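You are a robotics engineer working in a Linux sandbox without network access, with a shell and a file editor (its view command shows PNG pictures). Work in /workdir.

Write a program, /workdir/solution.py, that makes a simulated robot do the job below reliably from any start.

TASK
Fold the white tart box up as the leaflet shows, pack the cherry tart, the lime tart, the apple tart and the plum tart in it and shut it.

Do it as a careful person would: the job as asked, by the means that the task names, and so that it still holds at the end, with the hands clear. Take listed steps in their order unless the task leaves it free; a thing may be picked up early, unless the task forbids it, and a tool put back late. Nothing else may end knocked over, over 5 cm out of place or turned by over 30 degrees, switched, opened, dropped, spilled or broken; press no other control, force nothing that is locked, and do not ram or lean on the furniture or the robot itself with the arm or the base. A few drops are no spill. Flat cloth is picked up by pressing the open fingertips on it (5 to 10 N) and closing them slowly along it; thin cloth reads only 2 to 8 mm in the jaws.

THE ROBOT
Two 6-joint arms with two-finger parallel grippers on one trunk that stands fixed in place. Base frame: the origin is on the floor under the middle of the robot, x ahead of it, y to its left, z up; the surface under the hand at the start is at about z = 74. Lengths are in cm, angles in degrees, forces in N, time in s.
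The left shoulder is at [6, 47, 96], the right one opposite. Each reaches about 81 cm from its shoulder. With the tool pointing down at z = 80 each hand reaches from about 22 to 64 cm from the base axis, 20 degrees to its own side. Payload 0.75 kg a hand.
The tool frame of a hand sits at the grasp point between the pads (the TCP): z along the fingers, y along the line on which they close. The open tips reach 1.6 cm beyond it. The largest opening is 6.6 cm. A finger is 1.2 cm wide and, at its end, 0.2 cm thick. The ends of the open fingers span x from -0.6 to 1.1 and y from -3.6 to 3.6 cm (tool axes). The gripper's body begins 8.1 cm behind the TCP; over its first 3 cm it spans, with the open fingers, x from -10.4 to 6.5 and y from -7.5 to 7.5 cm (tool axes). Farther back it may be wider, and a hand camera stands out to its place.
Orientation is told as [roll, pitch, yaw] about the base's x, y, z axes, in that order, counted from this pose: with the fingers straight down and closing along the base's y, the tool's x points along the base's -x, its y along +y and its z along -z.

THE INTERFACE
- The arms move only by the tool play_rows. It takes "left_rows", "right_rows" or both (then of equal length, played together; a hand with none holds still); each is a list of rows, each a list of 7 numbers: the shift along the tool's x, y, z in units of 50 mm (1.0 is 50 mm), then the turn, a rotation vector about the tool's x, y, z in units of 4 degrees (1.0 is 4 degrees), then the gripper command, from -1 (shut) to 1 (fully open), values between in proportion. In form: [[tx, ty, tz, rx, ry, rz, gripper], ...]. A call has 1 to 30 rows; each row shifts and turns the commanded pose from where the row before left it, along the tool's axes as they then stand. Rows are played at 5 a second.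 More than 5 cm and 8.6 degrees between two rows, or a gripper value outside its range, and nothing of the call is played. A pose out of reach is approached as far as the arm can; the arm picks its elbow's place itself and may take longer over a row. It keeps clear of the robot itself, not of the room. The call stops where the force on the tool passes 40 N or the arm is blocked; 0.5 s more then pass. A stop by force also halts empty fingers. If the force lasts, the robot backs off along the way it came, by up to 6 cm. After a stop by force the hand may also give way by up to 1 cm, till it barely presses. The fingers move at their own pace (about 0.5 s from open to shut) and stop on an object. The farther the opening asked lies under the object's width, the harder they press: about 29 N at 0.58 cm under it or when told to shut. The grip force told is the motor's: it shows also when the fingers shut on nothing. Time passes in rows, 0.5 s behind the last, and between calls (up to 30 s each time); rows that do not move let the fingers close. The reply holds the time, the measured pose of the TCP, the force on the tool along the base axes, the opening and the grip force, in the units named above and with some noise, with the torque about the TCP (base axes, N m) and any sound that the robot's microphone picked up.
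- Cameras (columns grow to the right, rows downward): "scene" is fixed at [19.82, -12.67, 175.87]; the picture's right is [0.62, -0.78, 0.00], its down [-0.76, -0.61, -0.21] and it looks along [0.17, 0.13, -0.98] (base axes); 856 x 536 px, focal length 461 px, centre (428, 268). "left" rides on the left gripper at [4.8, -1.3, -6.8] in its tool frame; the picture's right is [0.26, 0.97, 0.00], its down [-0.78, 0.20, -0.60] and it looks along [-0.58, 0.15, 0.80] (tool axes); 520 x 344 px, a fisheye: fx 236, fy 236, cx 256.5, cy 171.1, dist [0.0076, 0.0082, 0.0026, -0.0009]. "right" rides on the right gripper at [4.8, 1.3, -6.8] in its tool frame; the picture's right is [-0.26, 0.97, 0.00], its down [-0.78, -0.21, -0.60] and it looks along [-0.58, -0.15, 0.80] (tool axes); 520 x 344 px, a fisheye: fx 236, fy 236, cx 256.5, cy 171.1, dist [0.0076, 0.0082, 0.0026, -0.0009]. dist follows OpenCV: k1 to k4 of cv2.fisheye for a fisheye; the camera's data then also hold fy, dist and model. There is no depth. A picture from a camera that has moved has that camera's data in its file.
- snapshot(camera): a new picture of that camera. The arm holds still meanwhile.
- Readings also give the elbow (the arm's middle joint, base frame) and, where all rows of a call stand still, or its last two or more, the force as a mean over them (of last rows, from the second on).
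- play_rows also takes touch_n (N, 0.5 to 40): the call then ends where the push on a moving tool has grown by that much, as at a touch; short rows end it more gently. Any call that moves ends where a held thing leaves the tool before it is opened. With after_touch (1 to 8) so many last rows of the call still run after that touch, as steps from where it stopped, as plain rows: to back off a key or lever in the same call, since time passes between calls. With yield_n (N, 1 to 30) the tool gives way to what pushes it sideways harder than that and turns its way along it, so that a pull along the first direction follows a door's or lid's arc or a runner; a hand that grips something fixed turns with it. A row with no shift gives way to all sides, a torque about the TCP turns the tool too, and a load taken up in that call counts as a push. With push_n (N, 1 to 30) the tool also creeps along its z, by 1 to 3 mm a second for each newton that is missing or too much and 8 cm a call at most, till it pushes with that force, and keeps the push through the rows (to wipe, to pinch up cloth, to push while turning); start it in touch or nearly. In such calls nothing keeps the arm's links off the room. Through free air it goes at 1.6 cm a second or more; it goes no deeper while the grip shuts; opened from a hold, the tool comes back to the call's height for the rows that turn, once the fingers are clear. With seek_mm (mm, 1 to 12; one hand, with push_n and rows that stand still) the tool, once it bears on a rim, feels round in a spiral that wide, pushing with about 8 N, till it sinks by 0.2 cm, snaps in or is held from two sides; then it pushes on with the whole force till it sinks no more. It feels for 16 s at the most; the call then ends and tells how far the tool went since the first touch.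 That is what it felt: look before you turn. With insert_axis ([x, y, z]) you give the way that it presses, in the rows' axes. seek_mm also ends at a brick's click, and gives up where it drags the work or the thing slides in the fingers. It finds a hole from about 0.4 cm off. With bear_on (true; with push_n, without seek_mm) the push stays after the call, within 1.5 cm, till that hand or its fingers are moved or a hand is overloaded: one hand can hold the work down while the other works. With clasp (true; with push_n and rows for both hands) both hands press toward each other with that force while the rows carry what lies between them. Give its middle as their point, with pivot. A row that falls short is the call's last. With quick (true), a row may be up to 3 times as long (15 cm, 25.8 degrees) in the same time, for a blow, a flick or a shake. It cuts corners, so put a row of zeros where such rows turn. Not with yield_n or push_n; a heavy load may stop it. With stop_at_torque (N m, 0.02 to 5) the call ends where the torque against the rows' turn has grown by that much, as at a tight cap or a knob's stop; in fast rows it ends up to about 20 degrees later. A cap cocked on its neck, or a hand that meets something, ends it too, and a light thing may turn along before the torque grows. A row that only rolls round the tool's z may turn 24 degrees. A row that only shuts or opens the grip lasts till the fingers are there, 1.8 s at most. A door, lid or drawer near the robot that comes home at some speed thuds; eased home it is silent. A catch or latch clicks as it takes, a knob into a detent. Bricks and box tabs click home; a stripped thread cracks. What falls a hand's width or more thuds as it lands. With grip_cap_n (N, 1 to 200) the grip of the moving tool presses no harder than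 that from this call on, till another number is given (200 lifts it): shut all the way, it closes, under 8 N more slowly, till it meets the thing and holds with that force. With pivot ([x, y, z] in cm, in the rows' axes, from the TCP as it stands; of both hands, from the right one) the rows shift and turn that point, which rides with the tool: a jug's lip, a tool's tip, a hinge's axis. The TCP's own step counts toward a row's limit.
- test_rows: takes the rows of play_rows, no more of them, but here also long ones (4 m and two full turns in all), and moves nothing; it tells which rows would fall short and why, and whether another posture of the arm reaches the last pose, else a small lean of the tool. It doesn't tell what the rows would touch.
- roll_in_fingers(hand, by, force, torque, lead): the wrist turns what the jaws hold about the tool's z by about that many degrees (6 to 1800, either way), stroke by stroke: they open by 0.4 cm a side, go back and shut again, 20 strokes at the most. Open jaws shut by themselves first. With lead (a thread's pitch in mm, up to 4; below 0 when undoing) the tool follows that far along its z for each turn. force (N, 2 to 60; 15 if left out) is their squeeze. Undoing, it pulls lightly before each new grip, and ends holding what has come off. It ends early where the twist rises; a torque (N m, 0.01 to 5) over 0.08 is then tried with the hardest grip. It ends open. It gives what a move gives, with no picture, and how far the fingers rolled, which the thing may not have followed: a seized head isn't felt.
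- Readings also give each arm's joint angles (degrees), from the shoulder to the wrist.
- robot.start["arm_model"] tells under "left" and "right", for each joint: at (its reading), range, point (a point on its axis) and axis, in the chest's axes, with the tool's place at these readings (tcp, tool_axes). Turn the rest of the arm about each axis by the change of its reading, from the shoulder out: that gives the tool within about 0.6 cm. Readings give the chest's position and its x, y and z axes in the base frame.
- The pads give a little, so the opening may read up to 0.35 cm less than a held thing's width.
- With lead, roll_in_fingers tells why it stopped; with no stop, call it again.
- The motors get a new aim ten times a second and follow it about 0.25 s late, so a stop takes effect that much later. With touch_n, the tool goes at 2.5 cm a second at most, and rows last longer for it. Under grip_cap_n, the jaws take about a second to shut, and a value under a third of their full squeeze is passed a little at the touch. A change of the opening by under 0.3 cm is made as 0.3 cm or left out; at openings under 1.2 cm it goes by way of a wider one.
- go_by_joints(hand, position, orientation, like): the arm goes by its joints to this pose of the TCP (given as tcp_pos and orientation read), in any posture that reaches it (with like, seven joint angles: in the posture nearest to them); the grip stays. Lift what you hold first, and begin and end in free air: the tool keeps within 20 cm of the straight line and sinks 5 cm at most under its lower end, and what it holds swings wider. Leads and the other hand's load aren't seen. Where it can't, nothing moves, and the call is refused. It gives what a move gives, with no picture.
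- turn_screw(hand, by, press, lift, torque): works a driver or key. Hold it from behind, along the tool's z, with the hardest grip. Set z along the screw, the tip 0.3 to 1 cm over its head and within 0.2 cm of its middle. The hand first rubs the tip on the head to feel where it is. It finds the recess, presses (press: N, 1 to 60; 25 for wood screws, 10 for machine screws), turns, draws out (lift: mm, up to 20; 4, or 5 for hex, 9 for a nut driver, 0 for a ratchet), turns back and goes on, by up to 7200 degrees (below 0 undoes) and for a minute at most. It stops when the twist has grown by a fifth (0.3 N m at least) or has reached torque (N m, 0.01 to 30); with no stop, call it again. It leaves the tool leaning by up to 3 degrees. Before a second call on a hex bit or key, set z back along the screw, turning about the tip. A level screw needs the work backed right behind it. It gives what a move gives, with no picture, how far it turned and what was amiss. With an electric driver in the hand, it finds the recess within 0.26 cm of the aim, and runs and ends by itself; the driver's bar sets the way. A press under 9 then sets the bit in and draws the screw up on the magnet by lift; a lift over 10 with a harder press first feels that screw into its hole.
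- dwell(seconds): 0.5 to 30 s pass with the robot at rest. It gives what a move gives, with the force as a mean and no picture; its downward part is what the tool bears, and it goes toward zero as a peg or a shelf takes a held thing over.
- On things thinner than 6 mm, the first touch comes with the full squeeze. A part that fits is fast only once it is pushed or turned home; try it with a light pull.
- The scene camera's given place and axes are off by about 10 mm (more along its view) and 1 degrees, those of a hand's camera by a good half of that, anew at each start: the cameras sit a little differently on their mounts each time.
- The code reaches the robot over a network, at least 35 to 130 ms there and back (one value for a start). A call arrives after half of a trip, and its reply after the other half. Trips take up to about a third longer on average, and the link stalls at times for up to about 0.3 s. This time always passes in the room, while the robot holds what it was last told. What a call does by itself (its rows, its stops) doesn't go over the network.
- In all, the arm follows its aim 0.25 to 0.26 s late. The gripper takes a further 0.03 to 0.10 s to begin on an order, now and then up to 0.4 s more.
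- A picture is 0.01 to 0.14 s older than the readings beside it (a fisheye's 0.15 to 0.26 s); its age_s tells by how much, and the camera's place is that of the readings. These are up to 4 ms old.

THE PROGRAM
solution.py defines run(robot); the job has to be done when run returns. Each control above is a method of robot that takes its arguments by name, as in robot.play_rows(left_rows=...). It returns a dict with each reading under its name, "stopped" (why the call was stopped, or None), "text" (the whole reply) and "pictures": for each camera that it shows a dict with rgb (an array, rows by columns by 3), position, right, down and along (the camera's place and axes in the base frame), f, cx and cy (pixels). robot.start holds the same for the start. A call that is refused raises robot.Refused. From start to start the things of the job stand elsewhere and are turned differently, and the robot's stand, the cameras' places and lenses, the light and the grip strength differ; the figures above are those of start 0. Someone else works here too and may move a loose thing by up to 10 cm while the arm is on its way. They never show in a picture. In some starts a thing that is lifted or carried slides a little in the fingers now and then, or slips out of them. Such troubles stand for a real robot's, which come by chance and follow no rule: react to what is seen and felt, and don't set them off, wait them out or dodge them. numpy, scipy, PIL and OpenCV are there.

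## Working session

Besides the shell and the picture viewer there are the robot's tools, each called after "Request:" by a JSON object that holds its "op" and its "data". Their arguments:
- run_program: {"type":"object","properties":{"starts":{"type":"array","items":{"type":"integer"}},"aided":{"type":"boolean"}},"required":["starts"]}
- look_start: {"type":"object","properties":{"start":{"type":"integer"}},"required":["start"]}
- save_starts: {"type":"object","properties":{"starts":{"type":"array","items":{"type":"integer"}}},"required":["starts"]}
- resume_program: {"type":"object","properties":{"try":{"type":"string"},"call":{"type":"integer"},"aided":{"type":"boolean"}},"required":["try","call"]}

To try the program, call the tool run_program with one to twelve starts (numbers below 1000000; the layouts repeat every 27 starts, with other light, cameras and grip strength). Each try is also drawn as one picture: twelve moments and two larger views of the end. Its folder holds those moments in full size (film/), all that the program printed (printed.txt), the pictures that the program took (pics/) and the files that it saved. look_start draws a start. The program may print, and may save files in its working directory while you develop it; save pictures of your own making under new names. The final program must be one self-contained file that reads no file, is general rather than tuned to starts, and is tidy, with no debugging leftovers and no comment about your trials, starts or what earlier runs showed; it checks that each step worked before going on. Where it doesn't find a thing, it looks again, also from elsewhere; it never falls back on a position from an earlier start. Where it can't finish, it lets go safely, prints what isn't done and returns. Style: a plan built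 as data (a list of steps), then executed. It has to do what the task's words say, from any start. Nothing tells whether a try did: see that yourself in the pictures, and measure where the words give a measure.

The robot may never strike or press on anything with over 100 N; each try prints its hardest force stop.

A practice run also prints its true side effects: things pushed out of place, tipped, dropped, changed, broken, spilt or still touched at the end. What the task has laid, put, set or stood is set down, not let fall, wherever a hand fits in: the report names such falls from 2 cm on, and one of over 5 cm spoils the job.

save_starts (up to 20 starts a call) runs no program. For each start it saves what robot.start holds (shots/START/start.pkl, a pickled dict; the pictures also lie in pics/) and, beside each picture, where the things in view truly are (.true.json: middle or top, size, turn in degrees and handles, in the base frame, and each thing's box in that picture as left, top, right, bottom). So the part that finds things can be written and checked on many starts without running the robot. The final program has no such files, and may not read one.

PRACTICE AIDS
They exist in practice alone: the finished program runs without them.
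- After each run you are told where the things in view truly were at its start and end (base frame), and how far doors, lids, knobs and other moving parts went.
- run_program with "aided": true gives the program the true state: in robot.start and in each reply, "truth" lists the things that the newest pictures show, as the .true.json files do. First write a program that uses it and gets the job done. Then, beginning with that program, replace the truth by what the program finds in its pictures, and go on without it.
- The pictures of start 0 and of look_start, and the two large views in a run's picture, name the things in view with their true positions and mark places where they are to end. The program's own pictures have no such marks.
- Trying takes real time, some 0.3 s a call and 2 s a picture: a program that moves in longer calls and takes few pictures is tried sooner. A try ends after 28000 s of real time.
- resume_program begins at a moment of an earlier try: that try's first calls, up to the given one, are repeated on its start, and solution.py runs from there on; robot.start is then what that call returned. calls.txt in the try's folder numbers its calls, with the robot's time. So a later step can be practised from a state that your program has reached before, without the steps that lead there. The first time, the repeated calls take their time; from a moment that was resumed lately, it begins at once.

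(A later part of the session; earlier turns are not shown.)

Request:
{"op": "run_program", "data": {"starts": [1,2,3,4,5,6,8,12,14,17], "aided": true}}

```text
start 1: the program ran to its end; ended at 327 s after 193 calls; force stops 0; side effects: none; picture: runs/061_start1/film.png
truly, at the start (base frame, cm): white tart box middle [46.0, -3.2, 74.1], turned 167.0 degrees; cherry tart middle [38.0, 24.3, 74.9], turned -160.0 degrees; lime tart middle [34.4, -39.6, 74.9], turned -102.0 degrees; apple tart middle [49.5, 24.5, 74.9], turned -151.0 degrees; plum tart middle [70.4, -31.1, 74.9], turned 100.0 degrees; white tart box right front ear middle [37.9, 9.6, 74.1], turned to -0.0 degrees (shut 90.0, open 0.0); white tart box right side middle [35.5, -0.9, 74.1], turned to -0.0 degrees (shut 90.0, open 0.0); white tart box front wall middle [48.3, 7.3, 74.1], turned to -0.0 degrees (shut 90.0, open 0.0); white tart box wall top middle [48.9, 10.1, 74.1], turned to -0.0 degrees (shut 90.0, open 0.0); white tart box inner wall middle [49.6, 12.9, 74.1], turned to -0.0 degrees (shut 90.0, open 0.0); white tart box right back ear middle [33.2, -11.3, 74.1], turned to 0.0 degrees (shut 90.0, open 0.0); white tart box right lid wing middle [31.9, -21.8, 74.1], turned to 0.0 degrees (shut 90.0, open 0.0); white tart box lid middle [41.4, -23.6, 74.1], turned to 0.0 degrees (shut 90.0, open 0.0); white tart box back wall middle [43.6, -13.7, 74.1], turned to -0.0 degrees (shut 90.0, open 0.0); white tart box left front ear middle [58.8, 5.0, 74.1], turned to -0.0 degrees (shut 90.0, open 0.0); white tart box lid flap middle [39.3, -33.1, 74.1], turned to 0.0 degrees (shut 90.0, open 0.0)
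truly, at the end (base frame, cm): white tart box middle [37.2, 4.3, 74.2], turned -172.0 degrees; cherry tart middle [37.8, 30.4, 74.9], turned -160.0 degrees; white tart box inside top [37.2, 4.1, 74.3], turned -172.0 degrees; lime tart middle [34.4, -39.6, 74.9], turned -102.0 degrees; apple tart middle [49.4, 30.5, 74.9], turned -151.0 degrees; plum tart middle [70.4, -31.1, 74.9], turned 100.0 degrees; white tart box left side middle [47.8, 5.8, 74.4], turned to 6.6 degrees (shut 90.0, open 0.0); white tart box left front ear middle [46.3, 16.4, 74.5], turned to 0.2 degrees (shut 90.0, open 0.0); white tart box front wall middle [35.7, 14.9, 74.2], turned to 0.0 degrees (shut 90.0, open 0.0); white tart box wall top middle [35.3, 17.7, 74.2], turned to 1.5 degrees (shut 90.0, open 0.0); white tart box inner wall middle [34.9, 20.5, 74.7], turned to 10.7 degrees (shut 90.0, open 0.0); white tart box left back ear middle [49.3, -4.8, 74.5], turned to 0.2 degrees (shut 90.0, open 0.0); white tart box back wall middle [38.7, -6.4, 74.2], turned to -0.0 degrees (shut 90.0, open 0.0); white tart box right side middle [26.7, 2.8, 74.7], turned to 13.5 degrees (shut 90.0, open 0.0); white tart box right front ear middle [25.2, 13.4, 74.7], turned to 0.0 degrees (shut 90.0, open 0.0); white tart box right back ear middle [28.2, -7.8, 74.7], turned to -0.0 degrees (shut 90.0, open 0.0)
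truly, parts that move: white tart box right front ear turns from 90 (shut) to 0 (open) degrees: -0 at the start, -0 to 0.1 on the way, 0 at the end; white tart box right side turns from 90 (shut) to 0 (open) degrees: -0 at the start, -0 to 36.9 on the way, 13.5 at the end; white tart box front wall turns from 90 (shut) to 0 (open) degrees: -0 at the start, -0.2 to 0.1 on the way, 0 at the end; white tart box wall top turns from 90 (shut) to 0 (open) degrees: -0 at the start, -0 to 14.3 on the way, 1.5 at the end; white tart box inner wall turns from 90 (shut) to 0 (open) degrees: -0 at the start, -0 to 33.5 on the way, 10.7 at the end; white tart box right back ear turns from 90 (shut) to 0 (open) degrees: 0 at the start, 0 to 0 on the way, -0 at the end; white tart box right lid wing turns from 90 (shut) to 0 (open) degrees: 0 at the start, 0 to 0.5 on the way, 0.5 at the end; white tart box lid turns from 90 (shut) to 0 (open) degrees: 0 at the start, 0 to 0.1 on the way, 0 at the end
FAILED a pose is out of reach

start 2: the program ran to its end; ended at 350 s after 201 calls; force stops 0; side effects: none; picture: runs/061_start2/film.png
truly, at the start (base frame, cm): white tart box middle [48.3, 7.0, 74.1], turned 149.0 degrees; cherry tart middle [48.7, 32.5, 74.9], turned 16.0 degrees; white tart box inside top [48.2, 6.9, 74.3], turned 149.0 degrees; lime tart middle [35.6, -31.1, 74.9], turned 121.0 degrees; apple tart middle [61.1, 36.8, 74.9], turned 121.0 degrees; plum tart middle [62.8, -27.5, 74.9], turned -142.0 degrees; white tart box right side middle [39.1, 12.5, 74.1], turned to -0.0 degrees (shut 90.0, open 0.0); white tart box right front ear middle [44.6, 21.7, 74.1], turned to -0.0 degrees (shut 90.0, open 0.0); white tart box right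 back ear middle [33.6, 3.3, 74.1], turned to 0.0 degrees (shut 90.0, open 0.0); white tart box front wall middle [53.8, 16.2, 74.1], turned to -0.0 degrees (shut 90.0, open 0.0); white tart box wall top middle [55.3, 18.7, 74.1], turned to -0.0 degrees (shut 90.0, open 0.0); white tart box right lid wing middle [29.1, -6.3, 74.1], turned to 0.0 degrees (shut 90.0, open 0.0); white tart box inner wall middle [56.7, 21.1, 74.1], turned to -0.0 degrees (shut 90.0, open 0.0); white tart box lid middle [37.6, -11.0, 74.1], turned to 0.0 degrees (shut 90.0, open 0.0); white tart box back wall middle [42.8, -2.2, 74.1], turned to -0.0 degrees (shut 90.0, open 0.0); white tart box lid flap middle [32.6, -19.3, 74.1], turned to 0.0 degrees (shut 90.0, open 0.0)
truly, at the end (base frame, cm): white tart box middle [37.1, 4.1, 74.2], turned -173.0 degrees; cherry tart middle [48.7, 32.5, 74.9], turned 16.0 degrees; white tart box inside top [37.1, 3.9, 74.3], turned -173.0 degrees; lime tart middle [56.1, -33.0, 74.9], turned 121.0 degrees; apple tart middle [61.1, 36.8, 74.9], turned 121.0 degrees; plum tart middle [62.8, -27.5, 74.9], turned -142.0 degrees; white tart box left side middle [47.8, 5.4, 74.2], turned to 1.2 degrees (shut 90.0, open 0.0); white tart box left front ear middle [46.5, 16.0, 74.2], turned to 0.2 degrees (shut 90.0, open 0.0); white tart box front wall middle [35.8, 14.7, 74.2], turned to 0.0 degrees (shut 90.0, open 0.0); white tart box wall top middle [35.5, 17.6, 74.2], turned to 4.9 degrees (shut 90.0, open 0.0); white tart box inner wall middle [35.2, 20.4, 74.8], turned to 9.1 degrees (shut 90.0, open 0.0); white tart box left back ear middle [49.0, -5.2, 74.2], turned to 0.4 degrees (shut 90.0, open 0.0); white tart box back wall middle [38.4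, -6.6, 74.2], turned to -0.0 degrees (shut 90.0, open 0.0); white tart box right side middle [26.6, 2.8, 75.0], turned to 18.8 degrees (shut 90.0, open 0.0); white tart box right front ear middle [25.4, 13.5, 75.0], turned to 0.2 degrees (shut 90.0, open 0.0); white tart box right back ear middle [27.9, -7.8, 75.0], turned to 0.1 degrees (shut 90.0, open 0.0)
truly, parts that move: white tart box right side turns from 90 (shut) to 0 (open) degrees: -0 at the start, -0 to 47.2 on the way, 18.8 at the end; white tart box right front ear turns from 90 (shut) to 0 (open) degrees: -0 at the start, -0 to 0.2 on the way, 0.2 at the end; white tart box right back ear turns from 90 (shut) to 0 (open) degrees: 0 at the start, 0 to 0.2 on the way, 0.1 at the end; white tart box front wall turns from 90 (shut) to 0 (open) degrees: -0 at the start, -0.2 to 0.3 on the way, 0 at the end; white tart box wall top turns from 90 (shut) to 0 (open) degrees: -0 at the start, -0 to 21.5 on the way, 4.9 at the end; white tart box right lid wing turns from 90 (shut) to 0 (open) degrees: 0 at the start, 0 to 0.3 on the way, 0.3 at the end; white tart box inner wall turns from 90 (shut) to 0 (open) degrees: -0 at the start, -0 to 30.3 on the way, 9.1 at the end; white tart box lid turns from 90 (shut) to 0 (open) degrees: 0 at the start, 0 to 0 on the way, 0 at the end
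FAILED a pose is out of reach

start 3: the program ran to its end; ended at 354 s after 237 calls; force stops 0; side effects: none; picture: runs/061_start3/film.png
truly, at the start (base frame, cm): white tart box middle [41.6, 5.5, 74.1], turned 166.0 degrees; cherry tart middle [39.0, 33.4, 74.9], turned 62.0 degrees; white tart box inside top [41.5, 5.3, 74.3], turned 166.0 degrees; lime tart middle [47.4, -30.0, 74.9], turned 151.0 degrees; apple tart middle [65.1, 19.4, 74.9], turned 47.0 degrees; plum tart middle [56.6, -31.3, 74.9], turned 171.0 degrees; white tart box right front ear middle [33.8, 18.5, 74.1], turned to -0.0 degrees (shut 90.0, open 0.0); white tart box wall top middle [44.8, 18.7, 74.1], turned to -0.0 degrees (shut 90.0, open 0.0); white tart box front wall middle [44.1, 15.9, 74.1], turned to -0.0 degrees (shut 90.0, open 0.0); white tart box inner wall middle [45.5, 21.5, 74.1], turned to -0.0 degrees (shut 90.0, open 0.0); white tart box lid middle [36.5, -14.8, 74.1], turned to 0.0 degrees (shut 90.0, open 0.0); white tart box right side middle [31.2, 8.1, 74.1], turned to -0.0 degrees (shut 90.0, open 0.0); white tart box right lid wing middle [27.1, -12.8, 74.1], turned to 0.0 degrees (shut 90.0, open 0.0); white tart box back wall middle [39.0, -4.9, 74.1], turned to -0.0 degrees (shut 90.0, open 0.0); white tart box right back ear middle [28.6, -2.3, 74.1], turned to 0.0 degrees (shut 90.0, open 0.0); white tart box lid flap middle [34.2, -24.3, 74.1], turned to 0.0 degrees (shut 90.0, open 0.0)
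truly, at the end (base frame, cm): white tart box middle [40.1, 1.4, 74.2], turned 179.0 degrees; cherry tart middle [39.0, 33.4, 74.9], turned 62.0 degrees; white tart box inside top [40.1, 1.2, 74.3], turned 179.0 degrees; lime tart middle [48.5, -36.4, 74.9], turned 151.0 degrees; apple tart middle [65.1, 19.4, 74.9], turned 47.0 degrees; plum tart middle [56.6, -31.3, 74.9], turned 171.0 degrees; white tart box lid middle [39.9, -19.6, 74.1], turned to 0.0 degrees (shut 90.0, open 0.0); white tart box right lid wing middle [30.5, -19.8, 75.1], turned to 29.5 degrees (shut 90.0, open 0.0); white tart box lid flap middle [39.8, -29.0, 75.1], turned to 27.8 degrees (shut 90.0, open 0.0); white tart box back wall middle [40.0, -9.4, 74.2], turned to -0.0 degrees (shut 90.0, open 0.0); white tart box left lid wing middle [49.3, -20.0, 75.1], turned to 28.0 degrees (shut 90.0, open 0.0); white tart box right back ear middle [29.5, -9.2, 75.2], turned to -0.0 degrees (shut 90.0, open 0.0); white tart box left back ear middle [50.3, -9.4, 75.5], turned to 0.1 degrees (shut 90.0, open 0.0); hand wheel middle [30.3, 44.8, 75.7], turned -90.0 degrees; white tart box right side middle [29.6, 1.5, 75.2], turned to 24.6 degrees (shut 90.0, open 0.0); drain bung middle [41.8, 42.0, 77.1], turned -90.0 degrees
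truly, parts that move: white tart box right front ear turns from 90 (shut) to 0 (open) degrees: -0 at the start, -0 to -0 on the way, 0 at the end; white tart box wall top turns from 90 (shut) to 0 (open) degrees: -0 at the start, -0 to 11.5 on the way, 1.1 at the end; white tart box front wall turns from 90 (shut) to 0 (open) degrees: -0 at the start, -0.2 to 0.8 on the way, 0 at the end; white tart box inner wall turns from 90 (shut) to 0 (open) degrees: -0 at the start, -0 to 37.4 on the way, 13.5 at the end; white tart box lid turns from 90 (shut) to 0 (open) degrees: 0 at the start, 0 to 0.1 on the way, 0 at the end; white tart box right side turns from 90 (shut) to 0 (open) degrees: -0 at the start, -0 to 57.3 on the way, 24.6 at the end; white tart box right lid wing turns from 90 (shut) to 0 (open) degrees: 0 at the start, 0 to 64.7 on the way, 29.5 at the end; white tart box back wall turns from 90 (shut) to 0 (open) degrees: -0 at the start, -0.1 to 0.2 on the way, -0 at the end

start 4: the program ran to its end; ended at 301 s after 204 calls; force stops 0; side effects: none; picture: runs/061_start4/film.png
truly, at the start (base frame, cm): white tart box middle [43.7, -1.0, 74.1], turned 159.0 degrees; cherry tart middle [36.4, 21.4, 74.9], turned 28.0 degrees; white tart box inside top [43.6, -1.2, 74.3], turned 159.0 degrees; lime tart middle [37.1, -41.4, 74.9], turned -41.0 degrees; apple tart middle [61.9, 27.5, 74.9], turned 132.0 degrees; plum tart middle [54.0, -35.3, 74.9], turned 133.0 degrees; white tart box lid middle [36.3, -20.6, 74.1], turned to 0.0 degrees (shut 90.0, open 0.0); white tart box left lid wing middle [45.2, -24.3, 74.1], turned to 0.0 degrees (shut 90.0, open 0.0); white tart box lid flap middle [32.8, -29.7, 74.1], turned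 to 0.0 degrees (shut 90.0, open 0.0); white tart box back wall middle [39.9, -11.0, 74.1], turned to -0.0 degrees (shut 90.0, open 0.0); white tart box right lid wing middle [27.1, -17.5, 74.1], turned to 0.0 degrees (shut 90.0, open 0.0); white tart box left back ear middle [49.9, -14.8, 74.1], turned to 0.0 degrees (shut 90.0, open 0.0); white tart box right back ear middle [29.9, -7.2, 74.1], turned to 0.0 degrees (shut 90.0, open 0.0); white tart box left side middle [53.7, -4.8, 74.1], turned to -0.0 degrees (shut 90.0, open 0.0); white tart box right side middle [33.7, 2.8, 74.1], turned to -0.0 degrees (shut 90.0, open 0.0); white tart box right front ear middle [37.5, 12.8, 74.1], turned to -0.0 degrees (shut 90.0, open 0.0)
truly, at the end (base frame, cm): white tart box middle [42.2, 3.1, 74.2], turned -179.0 degrees; cherry tart middle [36.4, 29.3, 74.9], turned 28.0 degrees; white tart box inside top [42.2, 3.0, 74.3], turned -179.0 degrees; lime tart middle [37.1, -41.4, 74.9], turned -41.0 degrees; apple tart middle [61.9, 27.5, 74.9], turned 132.0 degrees; plum tart middle [54.0, -35.3, 74.9], turned 133.0 degrees; white tart box front wall middle [42.0, 13.9, 74.2], turned to 0.1 degrees (shut 90.0, open 0.0); white tart box wall top middle [42.0, 16.7, 74.2], turned to 0.3 degrees (shut 90.0, open 0.0); white tart box right front ear middle [31.3, 13.7, 74.2], turned to 0.4 degrees (shut 90.0, open 0.0); white tart box right side middle [31.4, 3.0, 74.2], turned to 0.4 degrees (shut 90.0, open 0.0); white tart box inner wall middle [41.9, 19.6, 74.2], turned to -0.0 degrees (shut 90.0, open 0.0); white tart box left front ear middle [52.7, 14.0, 74.2], turned to 0.2 degrees (shut 90.0, open 0.0); white tart box left side middle [52.9, 3.3, 74.2], turned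 to 0.4 degrees (shut 90.0, open 0.0); white tart box back wall middle [42.3, -7.6, 74.2], turned to -0.0 degrees (shut 90.0, open 0.0); white tart box right back ear middle [31.6, -7.7, 74.2], turned to 0.5 degrees (shut 90.0, open 0.0); white tart box left back ear middle [53.0, -7.4, 74.2], turned to 0.3 degrees (shut 90.0, open 0.0)
truly, parts that move: white tart box lid turns from 90 (shut) to 0 (open) degrees: 0 at the start, 0 to 0 on the way, 0 at the end; white tart box left lid wing turns from 90 (shut) to 0 (open) degrees: 0 at the start, 0 to 0.7 on the way, 0.7 at the end; white tart box lid flap turns from 90 (shut) to 0 (open) degrees: 0 at the start, 0 to 0.3 on the way, 0.2 at the end; white tart box back wall turns from 90 (shut) to 0 (open) degrees: -0 at the start, -0 to 0.3 on the way, -0 at the end; white tart box right lid wing turns from 90 (shut) to 0 (open) degrees: 0 at the start, 0 to 0.4 on the way, 0.4 at the end; white tart box left back ear turns from 90 (shut) to 0 (open) degrees: 0 at the start, 0 to 0.5 on the way, 0.3 at the end; white tart box right back ear turns from 90 (shut) to 0 (open) degrees: 0 at the start, 0 to 0.6 on the way, 0.5 at the end; white tart box left side turns from 90 (shut) to 0 (open) degrees: -0 at the start, -0 to 0.5 on the way, 0.4 at the end
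FAILED the side- would not fold

start 5: the program ran to its end; ended at 595 s after 400 calls; force stops 0; side effects: none; picture: runs/061_start5/film.png
truly, at the start (base frame, cm): white tart box middle [49.7, 1.5, 74.1], turned 170.0 degrees; cherry tart middle [35.5, 21.9, 74.9], turned 87.0 degrees; white tart box inside top [49.7, 1.3, 74.3], turned 170.0 degrees; lime tart middle [37.5, -39.1, 74.9], turned 25.0 degrees; apple tart middle [33.4, 29.9, 74.9], turned 143.0 degrees; plum tart middle [57.5, -40.2, 74.9], turned 137.0 degrees; white tart box right lid wing middle [36.6, -17.8, 74.1], turned to 0.0 degrees (shut 90.0, open 0.0); white tart box right back ear middle [37.4, -7.2, 74.1], turned to 0.0 degrees (shut 90.0, open 0.0); white tart box lid middle [46.2, -19.2, 74.1], turned to 0.0 degrees (shut 90.0, open 0.0); white tart box back wall middle [47.9, -9.1, 74.1], turned to -0.0 degrees (shut 90.0, open 0.0); white tart box right side middle [39.2, 3.3, 74.1], turned to -0.0 degrees (shut 90.0, open 0.0); white tart box lid flap middle [44.5, -28.8, 74.1], turned to 0.0 degrees (shut 90.0, open 0.0); white tart box right front ear middle [41.0, 13.9, 74.1], turned to -0.0 degrees (shut 90.0, open 0.0); white tart box left lid wing middle [55.6, -21.1, 74.1], turned to 0.0 degrees (shut 90.0, open 0.0); white tart box left back ear middle [58.5, -10.9, 74.1], turned to 0.0 degrees (shut 90.0, open 0.0); white tart box front wall middle [51.5, 12.0, 74.1], turned to -0.0 degrees (shut 90.0, open 0.0)
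truly, at the end (base frame, cm): white tart box middle [46.1, 2.1, 74.2], turned 178.0 degrees; cherry tart middle [43.0, 28.6, 74.9], turned 87.0 degrees; white tart box inside top [46.1, 1.9, 74.3], turned 178.0 degrees; lime tart middle [37.5, -39.1, 74.9], turned 25.0 degrees; apple tart middle [33.4, 29.9, 74.9], turned 143.0 degrees; plum tart middle [57.5, -40.2, 74.9], turned 137.0 degrees; white tart box lid middle [45.3, -18.8, 74.1], turned to 0.0 degrees (shut 90.0, open 0.0); white tart box right lid wing middle [35.9, -18.8, 75.1], turned to 29.4 degrees (shut 90.0, open 0.0); white tart box lid flap middle [44.9, -28.3, 75.1], turned to 25.5 degrees (shut 90.0, open 0.0); white tart box back wall middle [45.7, -8.6, 74.2], turned to -0.0 degrees (shut 90.0, open 0.0); white tart box left lid wing middle [54.5, -19.5, 75.3], turned to 36.0 degrees (shut 90.0, open 0.0); white tart box right back ear middle [35.1, -8.1, 74.8], turned to -0.1 degrees (shut 90.0, open 0.0); white tart box left back ear middle [55.9, -9.0, 75.6], turned to 0.1 degrees (shut 90.0, open 0.0); white tart box right side middle [35.5, 2.5, 74.8], turned to 15.4 degrees (shut 90.0, open 0.0); hand wheel middle [40.3, 39.8, 75.7], turned -90.0 degrees; white tart box left side middle [56.3, 1.7, 75.6], turned to 35.4 degrees (shut 90.0, open 0.0)
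truly, parts that move: white tart box right lid wing turns from 90 (shut) to 0 (open) degrees: 0 at the start, 0 to 65.2 on the way, 29.4 at the end; white tart box right back ear turns from 90 (shut) to 0 (open) degrees: 0 at the start, -0.1 to 0.1 on the way, -0.1 at the end; white tart box lid turns from 90 (shut) to 0 (open) degrees: 0 at the start, 0 to 0.1 on the way, 0 at the end; white tart box back wall turns from 90 (shut) to 0 (open) degrees: -0 at the start, -0.1 to 0.1 on the way, -0 at the end; white tart box right side turns from 90 (shut) to 0 (open) degrees: -0 at the start, -0 to 40.7 on the way, 15.4 at the end; white tart box lid flap turns from 90 (shut) to 0 (open) degrees: 0 at the start, 0 to 57.2 on the way, 25.5 at the end; white tart box right front ear turns from 90 (shut) to 0 (open) degrees: -0 at the start, -0 to -0 on the way, -0 at the end; white tart box left lid wing turns from 90 (shut) to 0 (open) degrees: 0 at the start, 0 to 75.5 on the way, 36 at the end

start 6: the program ran to its end; ended at 311 s after 204 calls; force stops 0; side effects: none; picture: runs/061_start6/film.png
truly, at the start (base frame, cm): white tart box middle [46.8, 1.8, 74.1], turned -162.0 degrees; cherry tart middle [46.7, 30.9, 74.9], turned 121.0 degrees; white tart box inside top [46.9, 1.6, 74.3], turned -162.0 degrees; lime tart middle [39.4, -31.4, 74.9], turned -43.0 degrees; apple tart middle [62.5, 28.4, 74.9], turned 14.0 degrees; plum tart middle [69.8, -25.7, 74.9], turned 5.0 degrees; white tart box right back ear middle [39.9, -11.7, 74.1], turned to 0.0 degrees (shut 90.0, open 0.0); white tart box inner wall middle [41.7, 17.4, 74.1], turned to -0.0 degrees (shut 90.0, open 0.0); white tart box wall top middle [42.6, 14.7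, 74.1], turned to -0.0 degrees (shut 90.0, open 0.0); white tart box right lid wing middle [44.2, -21.4, 74.1], turned to 0.0 degrees (shut 90.0, open 0.0); white tart box front wall middle [43.5, 12.0, 74.1], turned to -0.0 degrees (shut 90.0, open 0.0); white tart box right front ear middle [33.3, 8.7, 74.1], turned to -0.0 degrees (shut 90.0, open 0.0); white tart box back wall middle [50.1, -8.4, 74.1], turned to -0.0 degrees (shut 90.0, open 0.0); white tart box right side middle [36.6, -1.5, 74.1], turned to -0.0 degrees (shut 90.0, open 0.0); white tart box lid middle [53.3, -18.1, 74.1], turned to 0.0 degrees (shut 90.0, open 0.0); white tart box left front ear middle [53.7, 15.3, 74.1], turned to -0.0 degrees (shut 90.0, open 0.0)
truly, at the end (base frame, cm): white tart box middle [46.5, 3.8, 74.2], turned 180.0 degrees; cherry tart middle [46.7, 30.9, 74.9], turned 121.0 degrees; white tart box inside top [46.5, 3.7, 74.3], turned 180.0 degrees; lime tart middle [39.6, -36.8, 74.9], turned -28.0 degrees; apple tart middle [62.5, 28.4, 74.9], turned 14.0 degrees; plum tart middle [69.8, -25.7, 74.9], turned 5.0 degrees; white tart box front wall middle [46.5, 14.6, 74.2], turned to 0.2 degrees (shut 90.0, open 0.0); white tart box wall top middle [46.5, 17.5, 74.2], turned to 0.2 degrees (shut 90.0, open 0.0); white tart box right side middle [35.8, 3.8, 74.2], turned to 0.1 degrees (shut 90.0, open 0.0); white tart box right front ear middle [35.8, 14.6, 74.2], turned to 0.3 degrees (shut 90.0, open 0.0); white tart box inner wall middle [46.5, 20.3, 74.2], turned to -0.0 degrees (shut 90.0, open 0.0); white tart box left side middle [57.3, 3.8, 74.2], turned to 0.0 degrees (shut 90.0, open 0.0); white tart box left front ear middle [57.2, 14.6, 74.2],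 turned to 0.0 degrees (shut 90.0, open 0.0); white tart box back wall middle [46.5, -6.9, 74.2], turned to -0.0 degrees (shut 90.0, open 0.0); white tart box right back ear middle [35.8, -6.8, 74.2], turned to 0.5 degrees (shut 90.0, open 0.0); white tart box left back ear middle [57.2, -6.8, 74.2], turned to 0.2 degrees (shut 90.0, open 0.0)
truly, parts that move: white tart box right back ear turns from 90 (shut) to 0 (open) degrees: 0 at the start, 0 to 0.5 on the way, 0.5 at the end; white tart box inner wall turns from 90 (shut) to 0 (open) degrees: -0 at the start, -0 to -0 on the way, -0 at the end; white tart box wall top turns from 90 (shut) to 0 (open) degrees: -0 at the start, -0 to 0.3 on the way, 0.2 at the end; white tart box right lid wing turns from 90 (shut) to 0 (open) degrees: 0 at the start, 0 to 0.2 on the way, 0.2 at the end; white tart box front wall turns from 90 (shut) to 0 (open) degrees: -0 at the start, -0 to 0.2 on the way, 0.2 at the end; white tart box right front ear turns from 90 (shut) to 0 (open) degrees: -0 at the start, -0 to 0.3 on the way, 0.3 at the end; white tart box back wall turns from 90 (shut) to 0 (open) degrees: -0 at the start, -0 to -0 on the way, -0 at the end; white tart box right side turns from 90 (shut) to 0 (open) degrees: -0 at the start, -0 to 0.6 on the way, 0.1 at the end
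FAILED the side- would not fold

start 8: the program ran to its end; ended at 697 s after 448 calls; force stops 0; side effects: none; picture: runs/061_start8/film.png
truly, at the start (base frame, cm): white tart box middle [51.2, 0.2, 74.1], turned 175.0 degrees; cherry tart middle [36.0, 28.2, 74.9], turned 167.0 degrees; white tart box inside top [51.2, 0.1, 74.3], turned 175.0 degrees; lime tart middle [65.6, -33.4, 74.9], turned 61.0 degrees; apple tart middle [47.0, 25.3, 74.9], turned -4.0 degrees; plum tart middle [38.6, -37.9, 74.9], turned 130.0 degrees; white tart box right front ear middle [41.5, 11.9, 74.1], turned to -0.0 degrees (shut 90.0, open 0.0); white tart box right side middle [40.6, 1.1, 74.1], turned to -0.0 degrees (shut 90.0, open 0.0); white tart box wall top middle [52.4, 13.8, 74.1], turned to -0.0 degrees (shut 90.0, open 0.0); white tart box front wall middle [52.2, 10.9, 74.1], turned to -0.0 degrees (shut 90.0, open 0.0); white tart box inner wall middle [52.7, 16.6, 74.1], turned to -0.0 degrees (shut 90.0, open 0.0); white tart box right back ear middle [39.7, -9.5, 74.1], turned to 0.0 degrees (shut 90.0, open 0.0); white tart box right lid wing middle [39.8, -20.1, 74.1], turned to 0.0 degrees (shut 90.0, open 0.0); drain bung middle [46.8, 37.0, 77.1], turned -90.0 degrees; white tart box back wall middle [50.3, -10.5, 74.1], turned to -0.0 degrees (shut 90.0, open 0.0); white tart box lid middle [49.4, -20.6, 74.1], turned to 0.0 degrees (shut 90.0, open 0.0)
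truly, at the end (base frame, cm): white tart box middle [40.2, 1.7, 74.2], turned 177.0 degrees; cherry tart middle [36.0, 28.2, 74.9], turned 167.0 degrees; white tart box inside top [40.2, 1.5, 74.3], turned 177.0 degrees; lime tart middle [65.6, -33.4, 74.9], turned 61.0 degrees; apple tart middle [48.5, 28.3, 74.9], turned -5.0 degrees; plum tart middle [38.6, -37.9, 74.9], turned 130.0 degrees; white tart box lid middle [39.2, -19.2, 74.1], turned to 0.0 degrees (shut 90.0, open 0.0); white tart box left lid wing middle [48.9, -20.0, 74.2], turned to 0.8 degrees (shut 90.0, open 0.0); white tart box lid flap middle [38.8, -28.7, 75.1], turned to 28.1 degrees (shut 90.0, open 0.0); white tart box back wall middle [39.7, -9.0, 74.2], turned to -0.0 degrees (shut 90.0, open 0.0); white tart box left back ear middle [50.4, -9.5, 74.2], turned to 0.2 degrees (shut 90.0, open 0.0); white tart box right lid wing middle [29.6, -19.1, 74.2], turned to 1.2 degrees (shut 90.0, open 0.0); white tart box right back ear middle [29.2, -8.5, 75.2], turned to -0.2 degrees (shut 90.0, open 0.0); white tart box left side middle [50.9, 1.2, 74.2], turned to 0.1 degrees (shut 90.0, open 0.0); hand wheel middle [35.3, 39.8, 75.7], turned -90.0 degrees; white tart box right side middle [29.7, 2.1, 75.2], turned to 24.2 degrees (shut 90.0, open 0.0)
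truly, parts that move: white tart box right front ear turns from 90 (shut) to 0 (open) degrees: -0 at the start, -0 to 0.1 on the way, -0 at the end; white tart box right side turns from 90 (shut) to 0 (open) degrees: -0 at the start, -0 to 58.6 on the way, 24.2 at the end; white tart box wall top turns from 90 (shut) to 0 (open) degrees: -0 at the start, -0 to 20.1 on the way, 4.8 at the end; white tart box front wall turns from 90 (shut) to 0 (open) degrees: -0 at the start, -0.2 to 0.1 on the way, 0 at the end; white tart box inner wall turns from 90 (shut) to 0 (open) degrees: -0 at the start, -0 to 35.1 on the way, 11.7 at the end; white tart box right back ear turns from 90 (shut) to 0 (open) degrees: 0 at the start, -0.2 to 0 on the way, -0.2 at the end; white tart box right lid wing turns from 90 (shut) to 0 (open) degrees: 0 at the start, 0 to 1.2 on the way, 1.2 at the end; white tart box back wall turns from 90 (shut) to 0 (open) degrees: -0 at the start, -0.4 to -0 on the way, -0 at the end
FAILED the wing+ would not fold

start 12: the program ran to its end; ended at 498 s after 288 calls; force stops 0; side effects: none; picture: runs/061_start12/film.png
truly, at the start (base frame, cm): white tart box middle [44.6, 2.4, 74.1], turned 151.0 degrees; cherry tart middle [31.3, 29.3, 74.9], turned -138.0 degrees; white tart box inside top [44.5, 2.2, 74.3], turned 151.0 degrees; lime tart middle [45.2, -34.4, 74.9], turned 145.0 degrees; apple tart middle [68.1, 19.1, 74.9], turned -136.0 degrees; plum tart middle [54.6, -35.2, 74.9], turned -168.0 degrees; white tart box right side middle [35.2, 7.5, 74.1], turned to -0.0 degrees (shut 90.0, open 0.0); white tart box right front ear middle [40.3, 16.9, 74.1], turned to -0.0 degrees (shut 90.0, open 0.0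); white tart box right back ear middle [30.1, -1.9, 74.1], turned to 0.0 degrees (shut 90.0, open 0.0); white tart box lid middle [34.6, -16.0, 74.1], turned to 0.0 degrees (shut 90.0, open 0.0); white tart box front wall middle [49.7, 11.8, 74.1], turned to -0.0 degrees (shut 90.0, open 0.0); white tart box lid flap middle [29.9, -24.6, 74.1], turned to 0.0 degrees (shut 90.0, open 0.0); white tart box left lid wing middle [42.9, -20.9, 74.1], turned to 0.0 degrees (shut 90.0, open 0.0); white tart box wall top middle [51.1, 14.3, 74.1], turned to -0.0 degrees (shut 90.0, open 0.0); white tart box inner wall middle [52.5, 16.8, 74.1], turned to -0.0 degrees (shut 90.0, open 0.0); white tart box right lid wing middle [25.9, -11.7, 74.1], turned to 0.0 degrees (shut 90.0, open 0.0)
truly, at the end (base frame, cm): white tart box middle [36.7, 3.2, 74.2], turned -173.0 degrees; cherry tart middle [31.3, 29.3, 74.9], turned -138.0 degrees; white tart box inside top [36.7, 3.1, 74.3], turned -173.0 degrees; lime tart middle [45.4, -37.6, 74.9], turned 145.0 degrees; apple tart middle [68.1, 19.1, 74.9], turned -136.0 degrees; plum tart middle [54.6, -35.2, 74.9], turned -168.0 degrees; white tart box left side middle [47.0, 4.5, 75.4], turned to 30.2 degrees (shut 90.0, open 0.0); white tart box left front ear middle [45.6, 15.2, 75.4], turned to 0.1 degrees (shut 90.0, open 0.0); white tart box front wall middle [35.3, 13.9, 74.2], turned to 0.0 degrees (shut 90.0, open 0.0); white tart box wall top middle [35.0, 16.7, 74.2], turned to 5.5 degrees (shut 90.0, open 0.0); white tart box inner wall middle [34.6, 19.5, 74.8], turned to 8.3 degrees (shut 90.0, open 0.0); white tart box left back ear middle [48.3, -6.1, 75.5], turned to 0.6 degrees (shut 90.0, open 0.0); white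 tart box back wall middle [38.0, -7.4, 74.2], turned to -0.0 degrees (shut 90.0, open 0.0); white tart box right side middle [26.2, 1.9, 75.0], turned to 18.8 degrees (shut 90.0, open 0.0); white tart box right front ear middle [24.8, 12.6, 75.0], turned to 0.1 degrees (shut 90.0, open 0.0); white tart box right back ear middle [27.5, -8.7, 75.0], turned to 0.2 degrees (shut 90.0, open 0.0)
truly, parts that move: white tart box right side turns from 90 (shut) to 0 (open) degrees: -0 at the start, -0 to 46.4 on the way, 18.8 at the end; white tart box right front ear turns from 90 (shut) to 0 (open) degrees: -0 at the start, -0 to 0.3 on the way, 0.1 at the end; white tart box right back ear turns from 90 (shut) to 0 (open) degrees: 0 at the start, 0 to 0.3 on the way, 0.2 at the end; white tart box lid turns from 90 (shut) to 0 (open) degrees: 0 at the start, 0 to 0 on the way, 0 at the end; white tart box front wall turns from 90 (shut) to 0 (open) degrees: -0 at the start, -0.2 to 0.5 on the way, 0 at the end; white tart box lid flap turns from 90 (shut) to 0 (open) degrees: 0 at the start, 0 to 0.3 on the way, 0.3 at the end; white tart box left lid wing turns from 90 (shut) to 0 (open) degrees: 0 at the start, 0 to 0.3 on the way, 0.3 at the end; white tart box wall top turns from 90 (shut) to 0 (open) degrees: -0 at the start, -0 to 21.3 on the way, 5.5 at the end
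FAILED a pose is out of reach

start 14: the program ran to its end; ended at 300 s after 180 calls; force stops 0; side effects: none; picture: runs/061_start14/film.png
truly, at the start (base frame, cm): white tart box middle [47.7, 9.1, 74.1], turned -176.0 degrees; cherry tart middle [39.0, 33.4, 74.9], turned -161.0 degrees; white tart box inside top [47.7, 8.9, 74.3], turned -176.0 degrees; lime tart middle [47.6, -30.4, 74.9], turned 126.0 degrees; apple tart middle [66.6, 24.1, 74.9], turned 91.0 degrees; plum tart middle [57.6, -34.2, 74.9], turned 1.0 degrees; white tart box right lid wing middle [39.4, -12.7, 74.1], turned to 0.0 degrees (shut 90.0, open 0.0); white tart box right back ear middle [37.7, -2.2, 74.1], turned to 0.0 degrees (shut 90.0, open 0.0); white tart box right front ear middle [36.3, 19.2, 74.1], turned to -0.0 degrees (shut 90.0, open 0.0); white tart box lid middle [49.0, -11.8, 74.1], turned to 0.0 degrees (shut 90.0, open 0.0); white tart box wall top middle [46.8, 22.7, 74.1], turned to -0.0 degrees (shut 90.0, open 0.0); white tart box back wall middle [48.3, -1.6, 74.1], turned to -0.0 degrees (shut 90.0, open 0.0); white tart box inner wall middle [46.6, 25.5, 74.1], turned to -0.0 degrees (shut 90.0, open 0.0); white tart box lid flap middle [49.6, -21.5, 74.1], turned to 0.0 degrees (shut 90.0, open 0.0); white tart box front wall middle [47.0, 19.8, 74.1], turned to -0.0 degrees (shut 90.0, open 0.0); white tart box right side middle [37.0, 8.4, 74.1], turned to -0.0 degrees (shut 90.0, open 0.0)
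truly, at the end (base frame, cm): white tart box middle [37.1, 3.8, 74.2], turned -173.0 degrees; cherry tart middle [39.0, 33.4, 74.9], turned -161.0 degrees; white tart box inside top [37.2, 3.7, 74.3], turned -173.0 degrees; lime tart middle [48.4, -36.4, 74.9], turned 126.0 degrees; apple tart middle [66.6, 24.1, 74.9], turned 91.0 degrees; plum tart middle [57.6, -34.2, 74.9], turned 1.0 degrees; white tart box left side middle [47.8, 5.1, 74.2], turned to 0.2 degrees (shut 90.0, open 0.0); white tart box left front ear middle [46.5, 15.8, 74.2], turned to 0.2 degrees (shut 90.0, open 0.0); white tart box front wall middle [35.9, 14.5, 74.2], turned to 0.0 degrees (shut 90.0, open 0.0); white tart box wall top middle [35.6, 17.4, 74.2], turned to 5.5 degrees (shut 90.0, open 0.0); white tart box inner wall middle [35.3, 20.1, 74.9], turned to 9.5 degrees (shut 90.0, open 0.0); white tart box left back ear middle [49.0, -5.5, 74.2], turned to 0.3 degrees (shut 90.0, open 0.0); white tart box back wall middle [38.4, -6.8, 74.2], turned to -0.0 degrees (shut 90.0, open 0.0); white tart box right side middle [26.6, 2.6, 74.8], turned to 15.3 degrees (shut 90.0, open 0.0); white tart box right front ear middle [25.4, 13.3, 74.8], turned to 0.1 degrees (shut 90.0, open 0.0); white tart box right back ear middle [27.8, -8.0, 74.8], turned to -0.1 degrees (shut 90.0, open 0.0)
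truly, parts that move: white tart box right lid wing turns from 90 (shut) to 0 (open) degrees: 0 at the start, 0 to 0.3 on the way, 0.3 at the end; white tart box right back ear turns from 90 (shut) to 0 (open) degrees: 0 at the start, -0.1 to 0 on the way, -0.1 at the end; white tart box right front ear turns from 90 (shut) to 0 (open) degrees: -0 at the start, -0 to 0.1 on the way, 0.1 at the end; white tart box lid turns from 90 (shut) to 0 (open) degrees: 0 at the start, 0 to 0 on the way, -0 at the end; white tart box wall top turns from 90 (shut) to 0 (open) degrees: -0 at the start, -0 to 23.2 on the way, 5.5 at the end; white tart box back wall turns from 90 (shut) to 0 (open) degrees: -0 at the start, -0 to -0 on the way, -0 at the end; white tart box inner wall turns from 90 (shut) to 0 (open) degrees: -0 at the start, -0.1 to 31.8 on the way, 9.5 at the end; white tart box lid flap turns from 90 (shut) to 0 (open) degrees: 0 at the start, 0 to 0.5 on the way, 0.5 at the end
FAILED a pose is out of reach

start 17: the program ran to its end; ended at 607 s after 393 calls; force stops 0; side effects: none; picture: runs/061_start17/film.png
truly, at the start (base frame, cm): white tart box middle [44.5, 0.0, 74.1], turned 155.0 degrees; cherry tart middle [48.8, 28.7, 74.9], turned -80.0 degrees; white tart box inside top [44.4, -0.1, 74.3], turned 155.0 degrees; lime tart middle [54.1, -28.2, 74.9], turned -105.0 degrees; apple tart middle [65.3, 17.1, 74.9], turned 54.0 degrees; plum tart middle [65.5, -23.4, 74.9], turned -49.0 degrees; white tart box right lid wing middle [26.9, -15.3, 74.1], turned to 0.0 degrees (shut 90.0, open 0.0); white tart box lid middle [35.8, -19.0, 74.1], turned to -0.0 degrees (shut 90.0, open 0.0); white tart box back wall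 middle [40.0, -9.7, 74.1], turned to -0.0 degrees (shut 90.0, open 0.0); white tart box right back ear middle [30.3, -5.3, 74.1], turned to 0.0 degrees (shut 90.0, open 0.0); white tart box lid flap middle [31.8, -27.9, 74.1], turned to 0.0 degrees (shut 90.0, open 0.0); white tart box right side middle [34.7, 4.5, 74.1], turned to -0.0 degrees (shut 90.0, open 0.0); white tart box left lid wing middle [44.5, -23.3, 74.1], turned to 0.0 degrees (shut 90.0, open 0.0); white tart box right front ear middle [39.2, 14.2, 74.1], turned to -0.0 degrees (shut 90.0, open 0.0); white tart box left back ear middle [49.8, -14.1, 74.1], turned to 0.0 degrees (shut 90.0, open 0.0); white tart box front wall middle [48.9, 9.8, 74.1], turned to -0.0 degrees (shut 90.0, open 0.0)
truly, at the end (base frame, cm): white tart box middle [39.2, 2.0, 74.2], turned 177.0 degrees; cherry tart middle [48.8, 28.7, 74.9], turned -80.0 degrees; white tart box inside top [39.2, 1.8, 74.3], turned 177.0 degrees; lime tart middle [58.5, -30.0, 74.9], turned -104.0 degrees; apple tart middle [65.3, 17.1, 74.9], turned 54.0 degrees; plum tart middle [65.5, -23.4, 74.9], turned -49.0 degrees; white tart box lid middle [38.1, -18.9, 74.1], turned to 0.0 degrees (shut 90.0, open 0.0); white tart box left lid wing middle [47.7, -19.7, 74.2], turned to 0.3 degrees (shut 90.0, open 0.0); white tart box lid flap middle [37.6, -28.4, 75.1], turned to 27.3 degrees (shut 90.0, open 0.0); white tart box left back ear middle [48.8, -9.2, 75.7], turned to 0.0 degrees (shut 90.0, open 0.0); white tart box back wall middle [38.6, -8.7, 74.2], turned to -0.0 degrees (shut 90.0, open 0.0); white tart box right lid wing middle [28.4, -18.7, 74.2], turned to 0.5 degrees (shut 90.0, open 0.0); white tart box right back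 ear middle [28.0, -8.1, 74.8], turned to -0.2 degrees (shut 90.0, open 0.0); white tart box left side middle [49.4, 1.5, 75.7], turned to 37.1 degrees (shut 90.0, open 0.0); white tart box right side middle [28.6, 2.6, 74.8], turned to 15.2 degrees (shut 90.0, open 0.0); white tart box right front ear middle [29.2, 13.3, 74.8], turned to -0.1 degrees (shut 90.0, open 0.0)
truly, parts that move: white tart box right lid wing turns from 90 (shut) to 0 (open) degrees: 0 at the start, 0 to 0.5 on the way, 0.5 at the end; white tart box lid turns from 90 (shut) to 0 (open) degrees: -0 at the start, -0 to 0.4 on the way, 0 at the end; white tart box back wall turns from 90 (shut) to 0 (open) degrees: -0 at the start, -0.5 to 0.1 on the way, -0 at the end; white tart box right back ear turns from 90 (shut) to 0 (open) degrees: 0 at the start, -0.2 to 0 on the way, -0.2 at the end; white tart box lid flap turns from 90 (shut) to 0 (open) degrees: 0 at the start, 0 to 61.5 on the way, 27.3 at the end; white tart box right side turns from 90 (shut) to 0 (open) degrees: -0 at the start, -0 to 40.8 on the way, 15.2 at the end; white tart box left lid wing turns from 90 (shut) to 0 (open) degrees: 0 at the start, 0 to 4.4 on the way, 0.3 at the end; white tart box right front ear turns from 90 (shut) to 0 (open) degrees: -0 at the start, -0.1 to 0.1 on the way, -0.1 at the end
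FAILED the wing+ would not fold
```

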